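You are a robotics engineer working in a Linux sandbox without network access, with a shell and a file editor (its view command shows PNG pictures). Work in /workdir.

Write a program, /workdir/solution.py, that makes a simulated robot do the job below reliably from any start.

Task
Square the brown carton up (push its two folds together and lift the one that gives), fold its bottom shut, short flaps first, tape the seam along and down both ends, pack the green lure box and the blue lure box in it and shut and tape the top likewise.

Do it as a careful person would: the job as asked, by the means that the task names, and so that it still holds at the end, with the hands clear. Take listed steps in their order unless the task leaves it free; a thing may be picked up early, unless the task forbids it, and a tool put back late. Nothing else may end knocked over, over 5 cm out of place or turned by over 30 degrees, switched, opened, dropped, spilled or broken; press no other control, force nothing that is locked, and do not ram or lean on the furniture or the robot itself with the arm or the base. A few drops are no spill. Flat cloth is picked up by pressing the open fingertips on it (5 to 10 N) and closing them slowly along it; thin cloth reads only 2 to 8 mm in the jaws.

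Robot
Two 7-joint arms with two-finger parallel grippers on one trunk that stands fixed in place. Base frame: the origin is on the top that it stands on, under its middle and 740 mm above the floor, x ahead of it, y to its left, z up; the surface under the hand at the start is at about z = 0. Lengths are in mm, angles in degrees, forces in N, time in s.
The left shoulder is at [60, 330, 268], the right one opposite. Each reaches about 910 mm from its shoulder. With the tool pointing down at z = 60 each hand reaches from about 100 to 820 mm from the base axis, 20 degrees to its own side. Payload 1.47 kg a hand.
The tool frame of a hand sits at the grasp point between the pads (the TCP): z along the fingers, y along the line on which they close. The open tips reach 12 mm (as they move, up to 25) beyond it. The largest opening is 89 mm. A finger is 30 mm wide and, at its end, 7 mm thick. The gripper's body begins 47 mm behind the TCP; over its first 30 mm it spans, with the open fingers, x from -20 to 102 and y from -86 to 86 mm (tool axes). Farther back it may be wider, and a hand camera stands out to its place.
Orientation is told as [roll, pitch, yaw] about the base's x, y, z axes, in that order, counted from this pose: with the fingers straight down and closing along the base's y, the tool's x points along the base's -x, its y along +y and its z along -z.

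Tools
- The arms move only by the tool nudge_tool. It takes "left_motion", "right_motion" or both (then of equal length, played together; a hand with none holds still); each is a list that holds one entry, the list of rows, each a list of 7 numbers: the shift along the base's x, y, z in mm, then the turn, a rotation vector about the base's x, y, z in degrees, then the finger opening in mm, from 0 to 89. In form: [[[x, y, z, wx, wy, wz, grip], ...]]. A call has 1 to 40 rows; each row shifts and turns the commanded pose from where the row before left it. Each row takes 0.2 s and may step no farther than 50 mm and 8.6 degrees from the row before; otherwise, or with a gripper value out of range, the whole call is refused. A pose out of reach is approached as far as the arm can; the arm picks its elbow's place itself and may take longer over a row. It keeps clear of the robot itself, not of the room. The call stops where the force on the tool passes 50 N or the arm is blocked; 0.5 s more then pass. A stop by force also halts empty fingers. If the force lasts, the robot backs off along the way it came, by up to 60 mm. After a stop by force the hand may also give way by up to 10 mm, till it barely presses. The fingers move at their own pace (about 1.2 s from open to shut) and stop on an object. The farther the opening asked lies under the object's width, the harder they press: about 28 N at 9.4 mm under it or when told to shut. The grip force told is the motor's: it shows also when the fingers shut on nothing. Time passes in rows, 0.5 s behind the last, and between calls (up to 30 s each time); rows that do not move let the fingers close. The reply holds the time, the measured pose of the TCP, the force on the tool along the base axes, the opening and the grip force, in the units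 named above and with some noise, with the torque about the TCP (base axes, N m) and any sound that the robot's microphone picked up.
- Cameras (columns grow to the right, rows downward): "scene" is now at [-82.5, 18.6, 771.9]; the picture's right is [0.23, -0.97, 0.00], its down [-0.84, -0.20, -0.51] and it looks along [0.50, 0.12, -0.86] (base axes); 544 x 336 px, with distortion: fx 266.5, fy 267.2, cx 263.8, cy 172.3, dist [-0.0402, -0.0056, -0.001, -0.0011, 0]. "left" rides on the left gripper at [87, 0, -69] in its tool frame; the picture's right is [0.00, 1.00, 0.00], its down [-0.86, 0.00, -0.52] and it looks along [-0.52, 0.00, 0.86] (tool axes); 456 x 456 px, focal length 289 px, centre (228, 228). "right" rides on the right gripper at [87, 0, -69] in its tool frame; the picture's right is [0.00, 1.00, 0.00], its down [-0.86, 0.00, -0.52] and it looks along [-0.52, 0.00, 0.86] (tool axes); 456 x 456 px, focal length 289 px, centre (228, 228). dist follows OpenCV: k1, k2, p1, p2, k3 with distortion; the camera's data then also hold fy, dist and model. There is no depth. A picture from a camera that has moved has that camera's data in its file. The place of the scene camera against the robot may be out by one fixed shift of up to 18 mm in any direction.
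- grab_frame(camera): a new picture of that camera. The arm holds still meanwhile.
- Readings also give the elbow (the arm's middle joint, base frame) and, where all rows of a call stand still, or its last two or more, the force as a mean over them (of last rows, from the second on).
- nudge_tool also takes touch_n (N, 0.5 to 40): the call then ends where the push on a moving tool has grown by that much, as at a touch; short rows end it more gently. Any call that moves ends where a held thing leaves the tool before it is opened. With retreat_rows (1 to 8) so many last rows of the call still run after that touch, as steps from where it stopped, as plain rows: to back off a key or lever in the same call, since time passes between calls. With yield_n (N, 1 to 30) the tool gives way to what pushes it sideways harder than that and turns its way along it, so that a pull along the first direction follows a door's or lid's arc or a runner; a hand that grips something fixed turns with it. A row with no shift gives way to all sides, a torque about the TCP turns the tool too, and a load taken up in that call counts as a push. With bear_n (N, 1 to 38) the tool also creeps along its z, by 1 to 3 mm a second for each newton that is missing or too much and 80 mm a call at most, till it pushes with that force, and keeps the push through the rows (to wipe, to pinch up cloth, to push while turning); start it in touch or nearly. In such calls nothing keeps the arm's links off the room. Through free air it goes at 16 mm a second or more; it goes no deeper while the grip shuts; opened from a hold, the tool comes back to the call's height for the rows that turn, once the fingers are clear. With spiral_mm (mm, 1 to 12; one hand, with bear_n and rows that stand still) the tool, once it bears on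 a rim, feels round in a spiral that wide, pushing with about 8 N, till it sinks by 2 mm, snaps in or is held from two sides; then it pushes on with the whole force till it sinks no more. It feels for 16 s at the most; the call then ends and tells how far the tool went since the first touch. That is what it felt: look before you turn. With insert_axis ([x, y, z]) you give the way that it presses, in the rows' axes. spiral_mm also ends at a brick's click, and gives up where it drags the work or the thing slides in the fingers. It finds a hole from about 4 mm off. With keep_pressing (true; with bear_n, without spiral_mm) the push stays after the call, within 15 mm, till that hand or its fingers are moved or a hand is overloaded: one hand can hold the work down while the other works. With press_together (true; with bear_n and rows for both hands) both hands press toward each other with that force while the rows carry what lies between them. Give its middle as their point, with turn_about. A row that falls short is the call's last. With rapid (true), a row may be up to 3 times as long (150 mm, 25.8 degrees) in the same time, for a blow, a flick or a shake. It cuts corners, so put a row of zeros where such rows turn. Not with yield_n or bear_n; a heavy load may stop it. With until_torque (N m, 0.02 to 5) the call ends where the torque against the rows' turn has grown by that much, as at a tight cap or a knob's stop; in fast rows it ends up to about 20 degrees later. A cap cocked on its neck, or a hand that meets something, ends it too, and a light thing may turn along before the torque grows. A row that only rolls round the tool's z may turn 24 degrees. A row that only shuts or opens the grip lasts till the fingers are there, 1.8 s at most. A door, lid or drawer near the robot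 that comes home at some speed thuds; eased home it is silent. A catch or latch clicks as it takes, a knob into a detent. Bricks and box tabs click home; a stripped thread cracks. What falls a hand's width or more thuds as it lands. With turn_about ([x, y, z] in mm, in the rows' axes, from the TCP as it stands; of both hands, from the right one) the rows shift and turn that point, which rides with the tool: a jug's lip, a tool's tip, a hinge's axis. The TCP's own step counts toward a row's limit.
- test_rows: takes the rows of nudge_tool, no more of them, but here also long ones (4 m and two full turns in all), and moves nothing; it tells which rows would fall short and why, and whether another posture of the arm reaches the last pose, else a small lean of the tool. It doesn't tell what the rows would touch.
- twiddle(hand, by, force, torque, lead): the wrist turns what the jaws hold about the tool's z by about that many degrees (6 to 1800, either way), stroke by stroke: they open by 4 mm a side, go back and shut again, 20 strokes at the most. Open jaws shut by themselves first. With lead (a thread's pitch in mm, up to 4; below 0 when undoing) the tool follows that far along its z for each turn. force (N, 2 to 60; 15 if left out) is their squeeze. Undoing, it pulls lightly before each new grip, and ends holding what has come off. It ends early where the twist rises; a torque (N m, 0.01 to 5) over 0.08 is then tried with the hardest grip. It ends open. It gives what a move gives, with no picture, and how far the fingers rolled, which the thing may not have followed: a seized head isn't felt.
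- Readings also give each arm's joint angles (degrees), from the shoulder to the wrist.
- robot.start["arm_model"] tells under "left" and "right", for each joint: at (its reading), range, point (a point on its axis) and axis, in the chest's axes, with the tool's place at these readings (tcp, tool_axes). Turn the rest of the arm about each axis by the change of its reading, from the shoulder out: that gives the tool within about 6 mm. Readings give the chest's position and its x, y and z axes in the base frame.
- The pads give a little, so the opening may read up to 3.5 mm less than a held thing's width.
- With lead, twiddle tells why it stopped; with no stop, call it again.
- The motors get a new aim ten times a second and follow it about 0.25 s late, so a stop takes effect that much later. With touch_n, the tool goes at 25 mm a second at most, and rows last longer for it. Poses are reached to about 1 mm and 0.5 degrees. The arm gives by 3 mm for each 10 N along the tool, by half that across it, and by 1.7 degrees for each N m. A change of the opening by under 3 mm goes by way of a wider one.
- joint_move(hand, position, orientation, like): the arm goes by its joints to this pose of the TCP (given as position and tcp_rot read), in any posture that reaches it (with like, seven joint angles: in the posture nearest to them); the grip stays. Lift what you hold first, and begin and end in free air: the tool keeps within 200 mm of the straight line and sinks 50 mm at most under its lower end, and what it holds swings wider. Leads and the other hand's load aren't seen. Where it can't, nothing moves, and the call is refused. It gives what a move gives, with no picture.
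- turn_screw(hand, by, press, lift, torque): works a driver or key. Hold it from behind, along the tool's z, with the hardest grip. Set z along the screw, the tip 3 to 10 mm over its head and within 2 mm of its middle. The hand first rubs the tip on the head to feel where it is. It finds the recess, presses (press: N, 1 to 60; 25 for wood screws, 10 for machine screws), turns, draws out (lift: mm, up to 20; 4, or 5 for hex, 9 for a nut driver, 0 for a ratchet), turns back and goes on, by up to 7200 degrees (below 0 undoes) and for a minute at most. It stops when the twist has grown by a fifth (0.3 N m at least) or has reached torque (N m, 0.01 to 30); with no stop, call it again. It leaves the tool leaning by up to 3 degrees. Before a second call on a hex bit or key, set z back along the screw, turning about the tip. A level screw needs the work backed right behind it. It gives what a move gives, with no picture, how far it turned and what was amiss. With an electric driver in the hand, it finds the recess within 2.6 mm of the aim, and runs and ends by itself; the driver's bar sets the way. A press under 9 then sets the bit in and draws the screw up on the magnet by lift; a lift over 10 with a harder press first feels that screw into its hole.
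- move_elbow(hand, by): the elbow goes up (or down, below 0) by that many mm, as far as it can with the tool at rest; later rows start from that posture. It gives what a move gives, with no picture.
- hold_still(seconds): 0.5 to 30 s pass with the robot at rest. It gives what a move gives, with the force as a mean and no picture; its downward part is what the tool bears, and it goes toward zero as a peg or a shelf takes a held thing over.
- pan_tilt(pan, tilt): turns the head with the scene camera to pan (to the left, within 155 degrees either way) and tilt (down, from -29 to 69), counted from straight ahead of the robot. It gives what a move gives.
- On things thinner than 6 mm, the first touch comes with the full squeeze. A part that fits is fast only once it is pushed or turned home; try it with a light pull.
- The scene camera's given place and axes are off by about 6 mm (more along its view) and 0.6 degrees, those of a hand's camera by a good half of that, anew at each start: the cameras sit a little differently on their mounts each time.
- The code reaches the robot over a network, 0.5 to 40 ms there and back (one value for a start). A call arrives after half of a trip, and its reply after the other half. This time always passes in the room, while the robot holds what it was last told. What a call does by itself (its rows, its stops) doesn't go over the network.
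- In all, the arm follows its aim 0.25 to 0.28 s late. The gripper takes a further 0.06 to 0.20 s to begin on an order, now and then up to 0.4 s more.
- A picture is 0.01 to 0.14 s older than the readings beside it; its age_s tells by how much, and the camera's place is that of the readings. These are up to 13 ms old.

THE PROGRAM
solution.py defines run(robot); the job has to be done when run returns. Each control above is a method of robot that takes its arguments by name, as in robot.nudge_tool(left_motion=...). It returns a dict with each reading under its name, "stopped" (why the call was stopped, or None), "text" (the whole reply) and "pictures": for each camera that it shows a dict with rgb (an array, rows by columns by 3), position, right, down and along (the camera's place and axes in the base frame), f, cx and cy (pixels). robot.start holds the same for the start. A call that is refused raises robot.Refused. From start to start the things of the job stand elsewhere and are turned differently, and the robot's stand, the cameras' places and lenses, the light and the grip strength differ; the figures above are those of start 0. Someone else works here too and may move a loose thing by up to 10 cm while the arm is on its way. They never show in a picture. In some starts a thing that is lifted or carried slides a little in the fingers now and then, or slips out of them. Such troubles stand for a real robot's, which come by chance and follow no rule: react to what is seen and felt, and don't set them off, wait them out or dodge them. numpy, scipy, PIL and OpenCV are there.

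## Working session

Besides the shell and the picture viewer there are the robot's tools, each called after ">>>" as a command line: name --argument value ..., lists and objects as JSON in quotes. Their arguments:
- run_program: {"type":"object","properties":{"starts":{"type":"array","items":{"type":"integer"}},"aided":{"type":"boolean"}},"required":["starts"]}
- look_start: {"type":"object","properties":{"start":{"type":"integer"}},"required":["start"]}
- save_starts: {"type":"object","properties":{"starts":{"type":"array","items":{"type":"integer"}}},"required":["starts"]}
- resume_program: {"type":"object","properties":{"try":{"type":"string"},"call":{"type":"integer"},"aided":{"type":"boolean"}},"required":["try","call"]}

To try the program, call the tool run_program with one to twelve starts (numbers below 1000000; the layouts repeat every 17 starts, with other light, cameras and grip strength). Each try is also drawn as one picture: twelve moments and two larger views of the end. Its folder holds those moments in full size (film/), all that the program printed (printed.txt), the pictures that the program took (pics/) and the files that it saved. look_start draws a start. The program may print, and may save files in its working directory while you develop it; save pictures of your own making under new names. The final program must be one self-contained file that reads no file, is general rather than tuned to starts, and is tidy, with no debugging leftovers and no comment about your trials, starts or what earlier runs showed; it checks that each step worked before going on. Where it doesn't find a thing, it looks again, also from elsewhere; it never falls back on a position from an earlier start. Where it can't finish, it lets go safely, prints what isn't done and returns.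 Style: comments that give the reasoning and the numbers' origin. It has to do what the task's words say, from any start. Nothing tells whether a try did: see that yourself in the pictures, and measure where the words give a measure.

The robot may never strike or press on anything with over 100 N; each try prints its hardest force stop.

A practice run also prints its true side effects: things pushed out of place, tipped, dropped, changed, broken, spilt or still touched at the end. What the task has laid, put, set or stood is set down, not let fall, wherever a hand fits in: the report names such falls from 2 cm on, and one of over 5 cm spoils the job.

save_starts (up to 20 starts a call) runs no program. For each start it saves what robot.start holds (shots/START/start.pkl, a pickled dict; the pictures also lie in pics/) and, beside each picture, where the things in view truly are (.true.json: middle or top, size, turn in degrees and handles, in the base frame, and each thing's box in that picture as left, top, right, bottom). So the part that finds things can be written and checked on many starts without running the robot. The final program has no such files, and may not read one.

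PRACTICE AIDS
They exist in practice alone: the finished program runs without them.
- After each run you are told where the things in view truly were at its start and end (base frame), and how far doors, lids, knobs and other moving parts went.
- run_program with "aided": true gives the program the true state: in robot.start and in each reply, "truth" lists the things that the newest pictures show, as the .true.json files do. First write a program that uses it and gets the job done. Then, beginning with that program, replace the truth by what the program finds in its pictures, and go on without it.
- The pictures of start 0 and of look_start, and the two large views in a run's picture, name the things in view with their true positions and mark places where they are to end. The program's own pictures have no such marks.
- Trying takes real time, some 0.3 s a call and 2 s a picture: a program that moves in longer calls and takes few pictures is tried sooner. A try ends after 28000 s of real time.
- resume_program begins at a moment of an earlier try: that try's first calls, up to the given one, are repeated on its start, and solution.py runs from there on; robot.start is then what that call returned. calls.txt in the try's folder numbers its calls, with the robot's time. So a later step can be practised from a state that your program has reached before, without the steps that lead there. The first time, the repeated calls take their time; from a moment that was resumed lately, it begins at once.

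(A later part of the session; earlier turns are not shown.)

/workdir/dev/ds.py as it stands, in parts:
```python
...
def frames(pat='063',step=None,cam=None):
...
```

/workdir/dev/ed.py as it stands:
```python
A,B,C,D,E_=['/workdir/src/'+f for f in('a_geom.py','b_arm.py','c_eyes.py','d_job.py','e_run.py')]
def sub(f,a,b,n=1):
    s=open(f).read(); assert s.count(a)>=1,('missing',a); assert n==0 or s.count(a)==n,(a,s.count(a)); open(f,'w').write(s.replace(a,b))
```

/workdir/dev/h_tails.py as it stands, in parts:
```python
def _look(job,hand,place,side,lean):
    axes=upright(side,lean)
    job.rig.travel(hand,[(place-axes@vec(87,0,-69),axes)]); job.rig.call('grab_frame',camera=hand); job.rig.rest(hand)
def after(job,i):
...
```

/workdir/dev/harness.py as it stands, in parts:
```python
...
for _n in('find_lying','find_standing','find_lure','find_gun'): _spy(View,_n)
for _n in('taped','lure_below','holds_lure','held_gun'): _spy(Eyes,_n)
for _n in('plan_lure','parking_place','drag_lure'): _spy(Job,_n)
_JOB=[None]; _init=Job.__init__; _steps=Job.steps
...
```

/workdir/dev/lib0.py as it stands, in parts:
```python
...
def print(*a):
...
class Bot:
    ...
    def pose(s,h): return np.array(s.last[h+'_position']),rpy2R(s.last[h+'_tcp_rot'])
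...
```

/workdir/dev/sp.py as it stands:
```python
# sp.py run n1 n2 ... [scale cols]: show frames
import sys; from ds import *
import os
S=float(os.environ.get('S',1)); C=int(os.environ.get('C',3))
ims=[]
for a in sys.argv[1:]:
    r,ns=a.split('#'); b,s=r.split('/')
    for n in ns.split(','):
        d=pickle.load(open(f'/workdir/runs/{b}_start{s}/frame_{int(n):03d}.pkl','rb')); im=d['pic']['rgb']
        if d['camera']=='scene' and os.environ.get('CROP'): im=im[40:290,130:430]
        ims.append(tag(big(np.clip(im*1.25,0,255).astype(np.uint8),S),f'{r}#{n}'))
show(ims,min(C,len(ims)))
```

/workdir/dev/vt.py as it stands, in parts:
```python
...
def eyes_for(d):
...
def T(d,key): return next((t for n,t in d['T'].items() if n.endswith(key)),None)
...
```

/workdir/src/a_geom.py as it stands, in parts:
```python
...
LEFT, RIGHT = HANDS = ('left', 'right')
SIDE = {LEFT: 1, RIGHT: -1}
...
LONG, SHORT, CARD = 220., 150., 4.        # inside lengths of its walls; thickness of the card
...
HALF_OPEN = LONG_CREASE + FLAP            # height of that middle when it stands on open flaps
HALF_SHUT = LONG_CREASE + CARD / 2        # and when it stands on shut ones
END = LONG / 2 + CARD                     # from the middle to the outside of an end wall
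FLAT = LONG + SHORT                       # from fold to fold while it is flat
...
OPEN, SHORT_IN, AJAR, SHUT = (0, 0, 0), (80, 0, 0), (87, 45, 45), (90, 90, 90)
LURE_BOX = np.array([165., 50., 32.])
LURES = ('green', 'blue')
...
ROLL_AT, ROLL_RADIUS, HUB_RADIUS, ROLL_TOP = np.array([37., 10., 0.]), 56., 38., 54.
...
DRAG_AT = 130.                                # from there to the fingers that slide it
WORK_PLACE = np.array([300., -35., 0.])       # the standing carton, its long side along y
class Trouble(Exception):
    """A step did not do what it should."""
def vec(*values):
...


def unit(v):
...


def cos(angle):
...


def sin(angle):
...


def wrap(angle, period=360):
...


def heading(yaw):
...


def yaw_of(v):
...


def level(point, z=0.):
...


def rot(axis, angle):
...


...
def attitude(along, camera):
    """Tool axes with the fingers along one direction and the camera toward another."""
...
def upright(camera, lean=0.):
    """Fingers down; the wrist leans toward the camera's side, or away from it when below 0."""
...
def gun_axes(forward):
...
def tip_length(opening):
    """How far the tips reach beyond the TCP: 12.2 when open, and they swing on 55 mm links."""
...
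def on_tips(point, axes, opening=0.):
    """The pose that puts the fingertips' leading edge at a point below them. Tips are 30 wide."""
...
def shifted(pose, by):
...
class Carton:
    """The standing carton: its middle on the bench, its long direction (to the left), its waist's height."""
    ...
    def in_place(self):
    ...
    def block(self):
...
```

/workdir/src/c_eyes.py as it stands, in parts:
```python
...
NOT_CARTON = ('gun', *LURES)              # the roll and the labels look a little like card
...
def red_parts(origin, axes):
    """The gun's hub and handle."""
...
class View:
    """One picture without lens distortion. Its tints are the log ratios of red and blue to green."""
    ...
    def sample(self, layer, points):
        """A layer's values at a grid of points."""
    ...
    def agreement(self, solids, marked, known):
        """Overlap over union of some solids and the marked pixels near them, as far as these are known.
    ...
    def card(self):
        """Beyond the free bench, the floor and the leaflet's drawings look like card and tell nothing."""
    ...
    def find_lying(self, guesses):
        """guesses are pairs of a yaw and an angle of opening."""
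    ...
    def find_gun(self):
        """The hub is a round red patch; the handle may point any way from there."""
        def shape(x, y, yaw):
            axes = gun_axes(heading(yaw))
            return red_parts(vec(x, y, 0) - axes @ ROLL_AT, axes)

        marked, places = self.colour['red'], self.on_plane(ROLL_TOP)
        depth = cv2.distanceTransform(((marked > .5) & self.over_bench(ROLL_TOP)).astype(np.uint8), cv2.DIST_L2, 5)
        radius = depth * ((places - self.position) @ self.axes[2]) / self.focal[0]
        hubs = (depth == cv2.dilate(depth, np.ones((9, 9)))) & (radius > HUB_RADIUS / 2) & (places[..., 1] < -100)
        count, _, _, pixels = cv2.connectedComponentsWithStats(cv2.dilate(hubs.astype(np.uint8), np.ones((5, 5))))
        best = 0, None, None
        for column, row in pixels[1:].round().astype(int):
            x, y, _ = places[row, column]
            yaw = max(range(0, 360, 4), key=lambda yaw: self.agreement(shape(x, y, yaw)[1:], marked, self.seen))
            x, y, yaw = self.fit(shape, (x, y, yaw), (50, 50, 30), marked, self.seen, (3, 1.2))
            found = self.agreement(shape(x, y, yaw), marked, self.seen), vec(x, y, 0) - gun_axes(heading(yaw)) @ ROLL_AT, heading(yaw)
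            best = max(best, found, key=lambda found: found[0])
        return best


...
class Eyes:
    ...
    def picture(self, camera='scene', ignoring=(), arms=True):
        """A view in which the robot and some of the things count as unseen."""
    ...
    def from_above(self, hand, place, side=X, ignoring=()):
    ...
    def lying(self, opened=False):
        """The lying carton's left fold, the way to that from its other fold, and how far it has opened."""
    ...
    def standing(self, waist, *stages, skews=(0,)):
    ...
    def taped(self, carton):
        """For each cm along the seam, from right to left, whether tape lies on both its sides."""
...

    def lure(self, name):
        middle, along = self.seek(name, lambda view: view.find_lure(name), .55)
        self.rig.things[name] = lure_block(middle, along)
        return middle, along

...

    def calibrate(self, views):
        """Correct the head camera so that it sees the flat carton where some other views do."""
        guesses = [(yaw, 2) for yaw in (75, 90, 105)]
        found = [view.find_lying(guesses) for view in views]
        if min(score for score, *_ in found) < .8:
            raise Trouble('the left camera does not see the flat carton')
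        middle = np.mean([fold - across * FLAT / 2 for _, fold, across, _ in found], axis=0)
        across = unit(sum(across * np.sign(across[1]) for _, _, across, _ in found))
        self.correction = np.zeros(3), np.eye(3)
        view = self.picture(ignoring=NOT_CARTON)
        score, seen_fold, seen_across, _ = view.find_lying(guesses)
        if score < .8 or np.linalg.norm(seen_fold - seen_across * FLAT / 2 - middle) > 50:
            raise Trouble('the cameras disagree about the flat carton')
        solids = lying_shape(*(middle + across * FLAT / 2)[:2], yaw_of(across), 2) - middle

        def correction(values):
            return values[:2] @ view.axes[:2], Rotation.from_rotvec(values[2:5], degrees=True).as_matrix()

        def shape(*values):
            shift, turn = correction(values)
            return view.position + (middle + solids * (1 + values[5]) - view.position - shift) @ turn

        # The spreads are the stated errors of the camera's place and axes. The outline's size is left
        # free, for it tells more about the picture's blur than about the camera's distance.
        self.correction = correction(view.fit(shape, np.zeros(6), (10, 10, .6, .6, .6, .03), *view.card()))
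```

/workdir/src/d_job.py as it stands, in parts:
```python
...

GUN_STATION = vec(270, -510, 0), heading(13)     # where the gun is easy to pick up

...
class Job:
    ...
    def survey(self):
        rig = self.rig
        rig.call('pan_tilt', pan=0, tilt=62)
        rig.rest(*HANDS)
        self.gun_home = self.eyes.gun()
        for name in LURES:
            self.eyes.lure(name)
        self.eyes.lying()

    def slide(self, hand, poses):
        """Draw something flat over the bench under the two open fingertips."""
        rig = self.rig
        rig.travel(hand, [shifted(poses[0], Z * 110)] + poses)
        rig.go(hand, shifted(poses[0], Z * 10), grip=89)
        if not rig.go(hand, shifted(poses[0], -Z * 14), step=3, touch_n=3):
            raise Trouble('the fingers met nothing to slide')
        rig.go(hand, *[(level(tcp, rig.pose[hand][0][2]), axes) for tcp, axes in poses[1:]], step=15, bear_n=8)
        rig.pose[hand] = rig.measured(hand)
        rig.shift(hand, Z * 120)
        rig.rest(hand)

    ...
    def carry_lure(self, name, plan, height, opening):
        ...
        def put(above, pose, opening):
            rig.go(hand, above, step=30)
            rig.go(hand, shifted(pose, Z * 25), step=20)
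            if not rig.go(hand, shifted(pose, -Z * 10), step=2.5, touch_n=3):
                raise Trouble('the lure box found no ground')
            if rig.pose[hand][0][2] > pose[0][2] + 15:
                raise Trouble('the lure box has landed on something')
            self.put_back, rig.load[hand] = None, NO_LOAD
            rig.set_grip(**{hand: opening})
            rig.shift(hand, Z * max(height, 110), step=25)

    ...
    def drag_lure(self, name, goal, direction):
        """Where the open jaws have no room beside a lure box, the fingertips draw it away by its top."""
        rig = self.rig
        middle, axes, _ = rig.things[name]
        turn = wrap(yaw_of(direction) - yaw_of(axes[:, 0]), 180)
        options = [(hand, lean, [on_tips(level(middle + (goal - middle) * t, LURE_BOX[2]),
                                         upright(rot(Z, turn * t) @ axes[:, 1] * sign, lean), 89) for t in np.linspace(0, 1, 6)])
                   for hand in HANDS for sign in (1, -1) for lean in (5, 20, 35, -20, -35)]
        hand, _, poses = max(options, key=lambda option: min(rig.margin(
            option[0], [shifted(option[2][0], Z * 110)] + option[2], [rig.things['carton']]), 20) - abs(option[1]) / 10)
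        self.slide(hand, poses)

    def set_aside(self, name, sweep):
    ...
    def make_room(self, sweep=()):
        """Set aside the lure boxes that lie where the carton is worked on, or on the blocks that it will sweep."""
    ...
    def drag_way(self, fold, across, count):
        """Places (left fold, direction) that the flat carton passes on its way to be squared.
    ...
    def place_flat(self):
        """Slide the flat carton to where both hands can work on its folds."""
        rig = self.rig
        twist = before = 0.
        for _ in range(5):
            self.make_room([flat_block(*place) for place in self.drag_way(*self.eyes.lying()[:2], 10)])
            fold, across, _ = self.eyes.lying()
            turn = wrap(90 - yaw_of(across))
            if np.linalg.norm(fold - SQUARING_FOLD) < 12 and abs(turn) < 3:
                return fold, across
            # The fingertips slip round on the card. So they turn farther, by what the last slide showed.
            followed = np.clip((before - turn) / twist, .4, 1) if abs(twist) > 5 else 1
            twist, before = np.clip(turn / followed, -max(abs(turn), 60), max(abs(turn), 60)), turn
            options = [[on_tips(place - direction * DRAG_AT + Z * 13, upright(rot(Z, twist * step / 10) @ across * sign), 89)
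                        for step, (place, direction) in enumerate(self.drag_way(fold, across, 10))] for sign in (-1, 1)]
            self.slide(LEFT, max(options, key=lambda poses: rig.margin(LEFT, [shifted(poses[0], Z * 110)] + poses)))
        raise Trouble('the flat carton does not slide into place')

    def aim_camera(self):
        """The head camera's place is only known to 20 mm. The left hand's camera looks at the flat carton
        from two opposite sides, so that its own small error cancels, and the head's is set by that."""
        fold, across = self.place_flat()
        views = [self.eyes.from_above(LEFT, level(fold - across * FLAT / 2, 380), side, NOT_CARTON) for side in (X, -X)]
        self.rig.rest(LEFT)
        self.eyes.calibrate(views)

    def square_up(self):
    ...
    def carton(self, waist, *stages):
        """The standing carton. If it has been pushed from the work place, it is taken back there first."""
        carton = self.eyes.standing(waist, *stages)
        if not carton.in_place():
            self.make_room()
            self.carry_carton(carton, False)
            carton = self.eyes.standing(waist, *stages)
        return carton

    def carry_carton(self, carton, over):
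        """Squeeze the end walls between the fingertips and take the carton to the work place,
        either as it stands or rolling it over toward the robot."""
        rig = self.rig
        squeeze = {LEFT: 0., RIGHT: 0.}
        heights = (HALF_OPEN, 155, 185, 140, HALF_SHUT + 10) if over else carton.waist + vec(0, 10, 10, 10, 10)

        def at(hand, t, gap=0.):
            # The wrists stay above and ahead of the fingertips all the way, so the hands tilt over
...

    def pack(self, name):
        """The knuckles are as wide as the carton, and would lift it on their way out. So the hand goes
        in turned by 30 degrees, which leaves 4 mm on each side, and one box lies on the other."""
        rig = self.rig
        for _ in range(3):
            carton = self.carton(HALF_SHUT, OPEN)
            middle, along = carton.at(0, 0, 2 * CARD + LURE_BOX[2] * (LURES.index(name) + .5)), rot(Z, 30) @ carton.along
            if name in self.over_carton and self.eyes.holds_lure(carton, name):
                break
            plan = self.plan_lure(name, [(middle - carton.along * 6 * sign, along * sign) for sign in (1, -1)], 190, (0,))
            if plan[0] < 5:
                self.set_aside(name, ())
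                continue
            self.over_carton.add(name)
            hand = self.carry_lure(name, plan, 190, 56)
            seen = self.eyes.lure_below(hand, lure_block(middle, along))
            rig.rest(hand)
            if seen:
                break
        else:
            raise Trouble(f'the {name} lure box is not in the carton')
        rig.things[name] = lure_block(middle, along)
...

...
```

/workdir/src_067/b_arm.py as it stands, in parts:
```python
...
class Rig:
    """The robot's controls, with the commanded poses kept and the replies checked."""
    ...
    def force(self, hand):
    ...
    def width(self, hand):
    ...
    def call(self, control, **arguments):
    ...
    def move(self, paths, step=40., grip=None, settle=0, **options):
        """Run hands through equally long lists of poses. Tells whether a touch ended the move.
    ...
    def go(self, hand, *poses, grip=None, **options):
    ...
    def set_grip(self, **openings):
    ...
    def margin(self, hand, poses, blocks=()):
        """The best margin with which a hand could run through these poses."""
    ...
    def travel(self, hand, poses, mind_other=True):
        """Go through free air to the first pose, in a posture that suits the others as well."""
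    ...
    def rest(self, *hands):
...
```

```bash
cd /workdir/dev; cat > e22.py <<'EOF'
from ed import *
# 1: early calibration
sub(C,'''    def calibrate(self, views):
        """Correct the head camera so that it sees the flat carton where some other views do."""
        guesses = [(yaw, 2) for yaw in (75, 90, 105)]
        found = [view.find_lying(guesses) for view in views]
        if min(score for score, *_ in found) < .8:
            raise Trouble('the left camera does not see the flat carton')
        middle = np.mean([fold - across * FLAT / 2 for _, fold, across, _ in found], axis=0)
        across = unit(sum(across * np.sign(across[1]) for _, _, across, _ in found))
''','''    def calibrate(self, place, sides):
        """The head camera's place is only known to 20 mm. Correct it so that it sees the flat carton
        where the left hand's camera does, from a place above and on some sides of the fingers."""
        roughly = self.lying()[1]
        guesses = [(yaw_of(roughly) + turn, 2) for turn in (-15, 0, 15)]
        found = [self.from_above(LEFT, place, side, NOT_CARTON).find_lying(guesses) for side in sides]
        self.rig.rest(LEFT)
        if min(score for score, *_ in found) < .8:
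            raise Trouble('the left camera does not see the flat carton')
        middle = np.mean([fold - across * FLAT / 2 for _, fold, across, _ in found], axis=0)
        across = unit(sum(across * np.sign(across @ roughly) for _, _, across, _ in found))
''')
sub(D,'''        for name in LURES:
            self.eyes.lure(name)
        self.eyes.lying()
''','''        for name in LURES:
            self.eyes.lure(name)
        self.eyes.calibrate(OVERVIEW, [-X])
''')
sub(D,'''        """The head camera's place is only known to 20 mm. The left hand's camera looks at the flat carton
        from two opposite sides, so that its own small error cancels, and the head's is set by that."""
        fold, across = self.place_flat()
        views = [self.eyes.from_above(LEFT, level(fold - across * FLAT / 2, 380), side, NOT_CARTON) for side in (X, -X)]
        self.rig.rest(LEFT)
        self.eyes.calibrate(views)
''','''        """Set the head camera finely at the work place: from two opposite sides, the hand camera's own error cancels."""
        fold, across = self.place_flat()
        self.eyes.calibrate(level(fold - across * FLAT / 2, 380), [X, -X])
''')
sub(D,'''GUN_STATION = vec(270''','''OVERVIEW = vec(220, -80, 500)                    # from here a hand's camera sees the flat carton wherever it lies
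GUN_STATION = vec(270''')
# 2: lean
sub(D,'''            options = [[on_tips(place - direction * DRAG_AT + Z * 13, upright(rot(Z, twist * step / 10) @ across * sign), 89)
                        for step, (place, direction) in enumerate(self.drag_way(fold, across, 10))] for sign in (-1, 1)]
            self.slide(LEFT, max(options, key=lambda poses: rig.margin(LEFT, [shifted(poses[0], Z * 110)] + poses)))
''','''            self.slide([(LEFT, lean, [
                on_tips(place - direction * DRAG_AT + Z * 13, upright(rot(Z, twist * step / 10) @ across * sign, lean * sign), 89)
                for step, (place, direction) in enumerate(self.drag_way(fold, across, 10))])
                for sign in (-1, 1) for lean in (0, 15, 30)])
''')
sub(D,'''    def slide(self, hand, poses):
        """Draw something flat over the bench under the two open fingertips."""
        rig = self.rig
''','''    def slide(self, options, obstacles=()):
        """Draw something flat over the bench under the two open fingertips. Of some options
        (hand, lean, poses) the most upright one is taken that leaves the arm enough room."""
        rig = self.rig
        hand, _, poses = max(options, key=lambda option: min(rig.margin(
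            option[0], [shifted(option[2][0], Z * 110)] + option[2], obstacles), 20) - abs(option[1]) / 10)
''')
sub(D,'''        options = [(hand, lean, [on_tips(level(middle + (goal - middle) * t, LURE_BOX[2]),
                                         upright(rot(Z, turn * t) @ axes[:, 1] * sign, lean), 89) for t in np.linspace(0, 1, 6)])
                   for hand in HANDS for sign in (1, -1) for lean in (5, 20, 35, -20, -35)]
        hand, _, poses = max(options, key=lambda option: min(rig.margin(
            option[0], [shifted(option[2][0], Z * 110)] + option[2], [rig.things['carton']]), 20) - abs(option[1]) / 10)
        self.slide(hand, poses)
''','''        self.slide([(hand, lean, [on_tips(level(middle + (goal - middle) * t, LURE_BOX[2]),
                                          upright(rot(Z, turn * t) @ axes[:, 1] * sign, lean), 89) for t in np.linspace(0, 1, 6)])
                    for hand in HANDS for sign in (1, -1) for lean in (5, 20, 35, -20, -35)], [rig.things['carton']])
''')
# 3: turn over
s=open(D).read()
a=s.index('    def carry_carton(self'); b=s.index('    def pack(self')
s=s[:a]+'''    def carry_carton(self, carton, roll=0):
        """Squeeze the end walls between the fingertips and take the carton to the work place. On the
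        way it may roll toward the robot, by 180 degrees or by the last 90 of them."""
        rig = self.rig
        squeeze = {LEFT: 0., RIGHT: 0.}
        # Its middle goes just high enough for its corners and the hands to clear the bench.
        heights = {0: carton.waist + vec(0, 10, 10, 10, 10), 90: (carton.waist, 100, 110, 90, HALF_SHUT + 10),
                   180: (HALF_OPEN, 155, 155, 125, HALF_SHUT + 10)}[roll]

        def at(hand, t, gap=0.):
            # The wrists stay above and ahead of the fingertips all the way, so the hands tilt over
            # from one edge of their tips to the other.
            yaw, rolled = rot(Z, wrap(90 - yaw_of(carton.along)) * t), 180 - roll * (1 - t) if roll else 0
            inward, up = -SIDE[hand] * (yaw @ carton.along), yaw @ rot(carton.along, 20 - rolled) @ Z
            tilt = np.interp(rolled, (0, 76, 180), (45, 0, -38)) if roll else 70
            axes, edge = attitude(inward * cos(tilt) - up * sin(tilt), -up), 15 * np.sign(tilt)
            middle = level(carton.middle + (WORK_PLACE - carton.middle) * t, np.interp(t, (0, .15, .5, .8, 1), heights))
            if roll == 180:     # farther out, or the wrists would come too near the shoulders
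                middle += X * 50 * sin(rolled)
            if roll == 90:      # the hands begin level, and hold it above its middle to keep off the bench
                middle += yaw @ rot(carton.along, -90 * t) @ Z * 25
            touch = middle - inward * (END + gap - squeeze[hand]) + up * edge
            return touch - axes @ vec(-edge, 0, tip_length(60)), axes

        def keep_squeeze(t, most):
            for _ in range(10):
                missing = 14 - sum(SIDE[hand] * rig.force(hand)[1] for hand in HANDS) / 2
                if abs(missing) < 2.5:
                    return
                for hand in HANDS:
                    squeeze[hand] += np.clip(missing / 5, -2, 2)
                if squeeze[LEFT] > most:
                    break
                rig.move({hand: [at(hand, t)] for hand in HANDS}, settle=2)
            raise Trouble('the hands have no hold on the carton')

        def set_down():
            free = sum(rig.force(hand)[2] for hand in HANDS)
            room = min((middles[:, 2] - radii).min() for middles, radii in map(rig.balls, HANDS))
            for _ in range(int(room / 2)):
                rig.move({hand: [shifted(rig.pose[hand], -Z * 2)] for hand in HANDS}, settle=3)
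                if sum(rig.force(hand)[2] for hand in HANDS) > free + 3:
                    break
            self.put_back = None
            rig.move({hand: [shifted(rig.pose[hand], Y * SIDE[hand] * 25), shifted(rig.pose[hand], vec(0, SIDE[hand] * 45, 130))]
                      for hand in HANDS}, step=20)

        rig.set_grip(left=60, right=60)
        for hand in HANDS:
            rig.travel(hand, [shifted(at(hand, 0, 40), Z * 80)] + [at(hand, t) for t in np.linspace(0, 1, 13)])
        rig.move({hand: [at(hand, 0, 25), at(hand, 0, 4)] for hand in HANDS}, step=20)
        rig.move({hand: [at(hand, 0)] for hand in HANDS}, step=2, settle=2)
        self.put_back = set_down
        keep_squeeze(0, 15)
        most = squeeze[LEFT] + 7        # if it takes more, the fingertips have slid off the walls
        for leg in np.linspace(0, 1, 31)[1:].reshape(6, 5):
            rig.move({hand: [at(hand, t) for t in leg] for hand in HANDS}, step=15, settle=2)
            keep_squeeze(leg[-1], most)
        set_down()
        rig.things['carton'] = Carton(WORK_PLACE, Y, HALF_SHUT if roll else carton.waist).block()
        rig.rest(RIGHT, LEFT)

    def turn_over(self):
        """If it slides in the hands on the way, it is set down on a long wall and rolled on from there."""
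        for _ in range(4):
            self.make_room()
            carton = self.eyes.standing(HALF_OPEN, SHUT)      # its outline is much the same whichever side is up
            if self.eyes.taped(carton).mean() > .5:
                roll = 180
            elif self.eyes.on_side(carton):
                roll, carton = 90, Carton(carton.at((HALF_SHUT - HALF_OPEN) / 2, 0, 0), carton.along, SHORT / 2 + CARD)
            else:
                return
            self.carry_carton(carton, roll if carton.in_place() else 0)
        raise Trouble('the carton has not turned over')

'''+s[b:]
s=s.replace('self.carry_carton(carton, False)','self.carry_carton(carton)')
open(D,'w').write(s)
sub(C,'''    def lure(self, name):
        middle, along = self.seek''','''    def on_side(self, carton):
        """Whether the taped bottom faces the robot. A band across it then reads 0.3 more orange than the card."""
        view = self.picture()
        points = np.array([[carton.at(-82, along, height) for along in range(-80, 81, 10)] for height in (40, 85, 130)])
        below, band, above = np.median(view.sample(view.tint[..., 0] - view.tint[..., 1], points), axis=1)
        return band - max(below, above) > .15

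    def lure(self, name):
        middle, along = self.seek''')
sub(D,'''            rig.go(hand, shifted(pose, Z * 25), step=20)
            if not rig.go(hand, shifted(pose, -Z * 10), step=2.5, touch_n=3):
                raise Trouble('the lure box found no ground')
''','''            if not (rig.go(hand, shifted(pose, Z * 20), step=5, touch_n=10) or rig.go(hand, shifted(pose, -Z * 20), step=2.5, touch_n=3)):
                raise Trouble('the lure box found no ground')
''')
EOF
PYTHONPATH=. python3 e22.py; grep -n "'taped'" harness.py; sed -i "s/for _n in('taped',/for _n in('on_side','taped',/" harness.py; ALL=1 W=200 ./lg 073/39 334 345;  CROP=0 S=1.3 C=3 python3 sp.py "073/39#339,341,5"; for s in 42 43; do grep -h find_gun ../runs/073_start$s/log.txt | sed -n '1p;$p'; done
```

```text
41:for _n in('taped','lure_below','holds_lure','held_gun'): _spy(Eyes,_n)
#334 654s pic right blue@[301,-41,55]y121t0 brown@[377,-30,45]y-89t90 green@[296,-20,23]y-59t0 redt@[175,-489,29]y10t0
 > find_gun (0.52 [ 445.6 -665.3 0. ] y146.3)
#335 656s joint R [ 345 -478 345] F[ 0.6 0.5 -0.5] w0.0 g22 q[ 15 -38 -30 126 -17 87 -8] 
#336 658s joint R [ 212 -250 326] F[ 0.6 0. -0.1] w0.0 g22 q[ 46 -89 8 159 -14 88 45] 
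#337 658s pic right bbf:90.1 blue@[301,-41,55]y121t0 brown@[377,-30,45]y-89t90 btf:39.7 bw:90.6 fbf:90.1 ftf:50.9 green@[296,-20,23]y-59t0 lbf:89.8 ltf:87.4 redt@[175,-489,29]y10t0 rtf:86.6
 > find_gun (0.86 [ 176.4 -487.5 0. ] y10.3)
#338 661s joint R [ 345 -477 344] F[-0.2 0.5 0.1] w0.0 g22 q[ 15 -38 -30 126 -17 87 -7] 
#339 661s pic right blue@[301,-41,55]y121t0 brown@[377,-30,45]y-89t90 green@[296,-20,23]y-59t0 redt@[175,-489,29]y10t0
 > find_gun (0.91 [ 171.2 -470. 0. ] y-15.8)
#340 664s R [ 344 -478 344] F[ 0.1 0.3 -0.4] w59.5 
TROUBLE the right hand cannot reach [ 87. -464. 108.]
#341 664s pic scene blue@[301,-41,55]y121t0 brown@[377,-30,45]y-89t90 green@[296,-20,23]y-59t0 redt@[175,-489,29]y10t0
===== 11 tape the top call 341
#342 664s pic scene blue@[301,-41,55]y121t0 brown@[377,-30,45]y-89t90 green@[296,-20,23]y-59t0 redt@[175,-489,29]y10t0
 > find_standing (0.91 [297.9 -29.7] y91.0 skew-0.5 (87, 45, 45))
#343 664s pic scene blue@[301,-41,55]y121t0 brown@[377,-30,45]y-89t90 green@[296,-20,23]y-59t0 redt@[175,-489,29]y10t0
 > taped 000000000000000000000
#344 664s pic right blue@[301,-41,55]y121t0 brown@[377,-30,45]y-89t90 green@[296,-20,23]y-59t0 redt@[175,-489,29]y10t0
 > find_gun (0.85 [ 174.9 -486.7 0. ] y9.8)
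#345 664s pic right blue@[301,-41,55]y121t0 brown@[377,-30,45]y-89t90 green@[296,-20,23]y-59t0 redt@[175,-489,29]y10t0
 > find_gun (0.85 [ 174.9 -486.7 0. ] y9.9)
   > find_gun (0.80 [ 170.8 -491.8    0. ] y-8.4)
   > find_gun (0.79 [ 170.6 -495.4    0. ] y-9.3)
   > find_gun (0.83 [ 194.7 -522.8    0. ] y-4.8)
   > find_gun (0.82 [ 194.9 -529.1    0. ] y-3.2)
```

View /workdir/v/a.png

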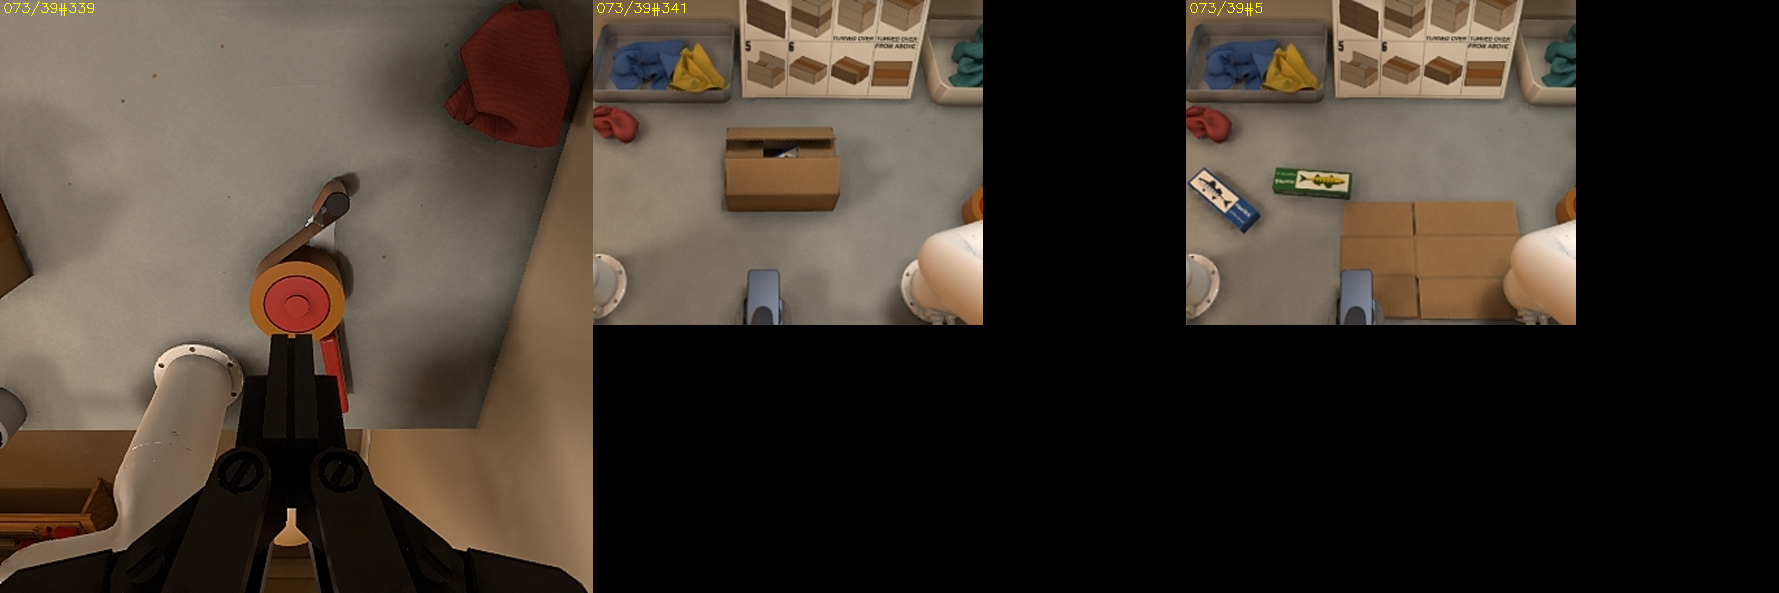

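```bash
cd /workdir/dev; cat > t22.py <<'EOF'
from vt import *
rows=[]
for d in frames('073',step=(0,6,11,12),cam=('right',)):
    if d['last']['right_grip_force']>10 and d['last']['right_width']>5: continue
    e=eyes_for(d); e.correction,e.bench=d['cal']; e.rig.things=d['things']
    v=e.picture('right'); s,o,f=v.find_gun(); t=T(d,'tape gun')
    if o is None or not t: continue
    parts=red_parts(o,gun_axes(f)); m=v.colour['red']
    rows.append((v.agreement(parts[1:],m,v.seen),v.agreement(parts[:1],m,v.seen),s,d['id'],d['last']['right_width'],wrap(yaw_of(f)-t['yaw']),np.linalg.norm(o[:2]-t['centre'][:2]),v.sample(v.seen,parts[1][None]).mean()))
rows.sort()
for r in rows[:16]+rows[20::12]: print(*[f'{x:.2f}' if isinstance(x,(float,np.floating)) else x for x in r])
EOF
python3 t22.py
```

```text
0.00 0.91 0.91 073/39#339 0.00 -25.81 19.39 0.00
0.07 0.62 0.52 073/39#334 0.00 136.33 322.99 0.50
0.16 0.86 0.86 073/36#369 0.00 -0.90 1.02 0.38
0.17 0.86 0.87 073/36#368 0.00 -0.72 1.09 0.38
0.18 0.95 0.90 073/42#144 49.50 0.05 5.46 0.47
0.19 0.65 0.56 073/39#332 0.00 28.66 301.78 0.62
0.31 0.82 0.85 073/33#356 0.00 -0.57 0.16 0.38
0.31 0.82 0.85 073/33#355 0.00 -0.74 0.17 0.38
0.38 0.79 0.82 073/34#361 0.20 -0.45 8.18 0.50
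0.38 0.79 0.82 073/34#360 0.20 -0.44 8.19 0.50
0.48 0.81 0.79 073/42#458 49.80 0.72 6.23 1.00
0.48 0.81 0.79 073/40#143 59.90 -0.49 1.79 1.00
0.48 0.81 0.79 073/40#142 59.90 -0.50 1.74 1.00
0.49 0.82 0.80 073/42#140 59.40 0.43 6.73 1.00
0.49 0.82 0.80 073/42#141 59.40 0.42 6.77 1.00
0.49 0.80 0.79 073/40#141 59.90 -0.41 1.87 1.00
0.50 0.81 0.83 073/35#406 0.00 -0.06 3.34 0.50
0.54 0.78 0.81 073/34#170 60.00 0.26 6.58 1.00
0.54 0.83 0.85 073/39#345 59.50 -0.08 2.25 1.00
0.56 0.82 0.85 073/33#451 55.00 0.04 0.79 1.00
0.62 0.96 0.91 073/43#443 50.00 1.21 4.82 1.00
0.67 0.82 0.84 073/44#367 0.00 -0.04 2.64 0.75
0.68 0.80 0.83 073/41#004 88.50 0.11 0.55 1.00
0.70 0.82 0.85 073/41#429 54.90 -0.03 1.51 0.83
0.91 0.91 0.92 073/35#162 59.70 -0.41 2.04 0.75
```

```bash
cd /workdir/dev; cat > e23.py <<'EOF'
from ed import *
sub(C,'''            found = self.agreement(shape(x, y, yaw), marked, self.seen), vec(x, y, 0) - gun_axes(heading(yaw)) @ ROLL_AT, heading(yaw)
            best = max(best, found, key=lambda found: found[0])
''','''            hub, handle = shape(x, y, yaw)      # a little of the handle must show, or its direction is a guess
            score = min(self.agreement([hub, handle], marked, self.seen), 5 * self.agreement([handle], marked, self.seen))
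            if score > best[0]:
                best = score, vec(x, y, 0) - gun_axes(heading(yaw)) @ ROLL_AT, heading(yaw)
''')
sub(C,'''        rig = self.rig
        view = View(rig.call('grab_frame\'''','''        rig = self.rig
        if camera in HANDS and rig.width(camera) < 1.5:      # shut fingers would hide the middle of the view
            rig.set_grip(**{camera: 60})
        view = View(rig.call('grab_frame\'''')
EOF
PYTHONPATH=. python3 e23.py; cat h_push.py h_noleaf.py h_tails.py; cat > h_abort.py <<'EOF'

# abort the first full roll at some leg
_mv=Rig.move; _AB={'n':0,'done':False}
def _move(self,paths,*a,**k):
    r=_mv(self,paths,*a,**k)
    if _STEP[0]==7 and not _AB['done'] and k.get('step')==15 and k.get('settle')==2:
        _AB['n']+=1
        import os
        if _AB['n']==(3,3,2,4,5,1)[int(abs(_JOB[0].gun_home[0][0]*10))%6]:
            _AB['done']=True; raise Trouble(f"ABORT at leg {_AB['n']}")
    return r
Rig.move=_move
EOF
./b 0 8 0 h_noleaf.py h_abort.py
```

```text
def displace(job,waist,stage,by,turn):
    global wrap
    c=job.eyes.standing(waist,stage); keep=WORK_PLACE.copy(); w=wrap
    WORK_PLACE[:]=keep+by; wrap=lambda a,p=360: w(a,p)+turn
    try: job.carry_carton(c,False)
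    finally: WORK_PLACE[:]=keep; wrap=w
    log('displaced')
_prep=prepare
def prepare(job):
    _prep(job)
    try: displace(job,HALF_SHUT,OPEN,vec(-50,15,0),-14)
    except Trouble as t: log('TROUBLE in displace',t); job.recover()
LEAF=False
def _look(job,hand,place,side,lean):
    axes=upright(side,lean)
    job.rig.travel(hand,[(place-axes@vec(87,0,-69),axes)]); job.rig.call('grab_frame',camera=hand); job.rig.rest(hand)
def after(job,i):
    try:
        if i==0 and LEAF:
            for y in(-250,-80): _look(job,RIGHT,vec(420,y,290),-X,22)
        if i in(6,11):
            c=job.eyes.standing(HALF_OPEN if i==6 else HALF_SHUT,SHUT)
            for h in HANDS: _look(job,h,c.at(0,SIDE[h]*(END+170),c.top+110),c.along*SIDE[h],15)
    except Trouble as t: log('look failed',t)
LEAF=True
ok
```

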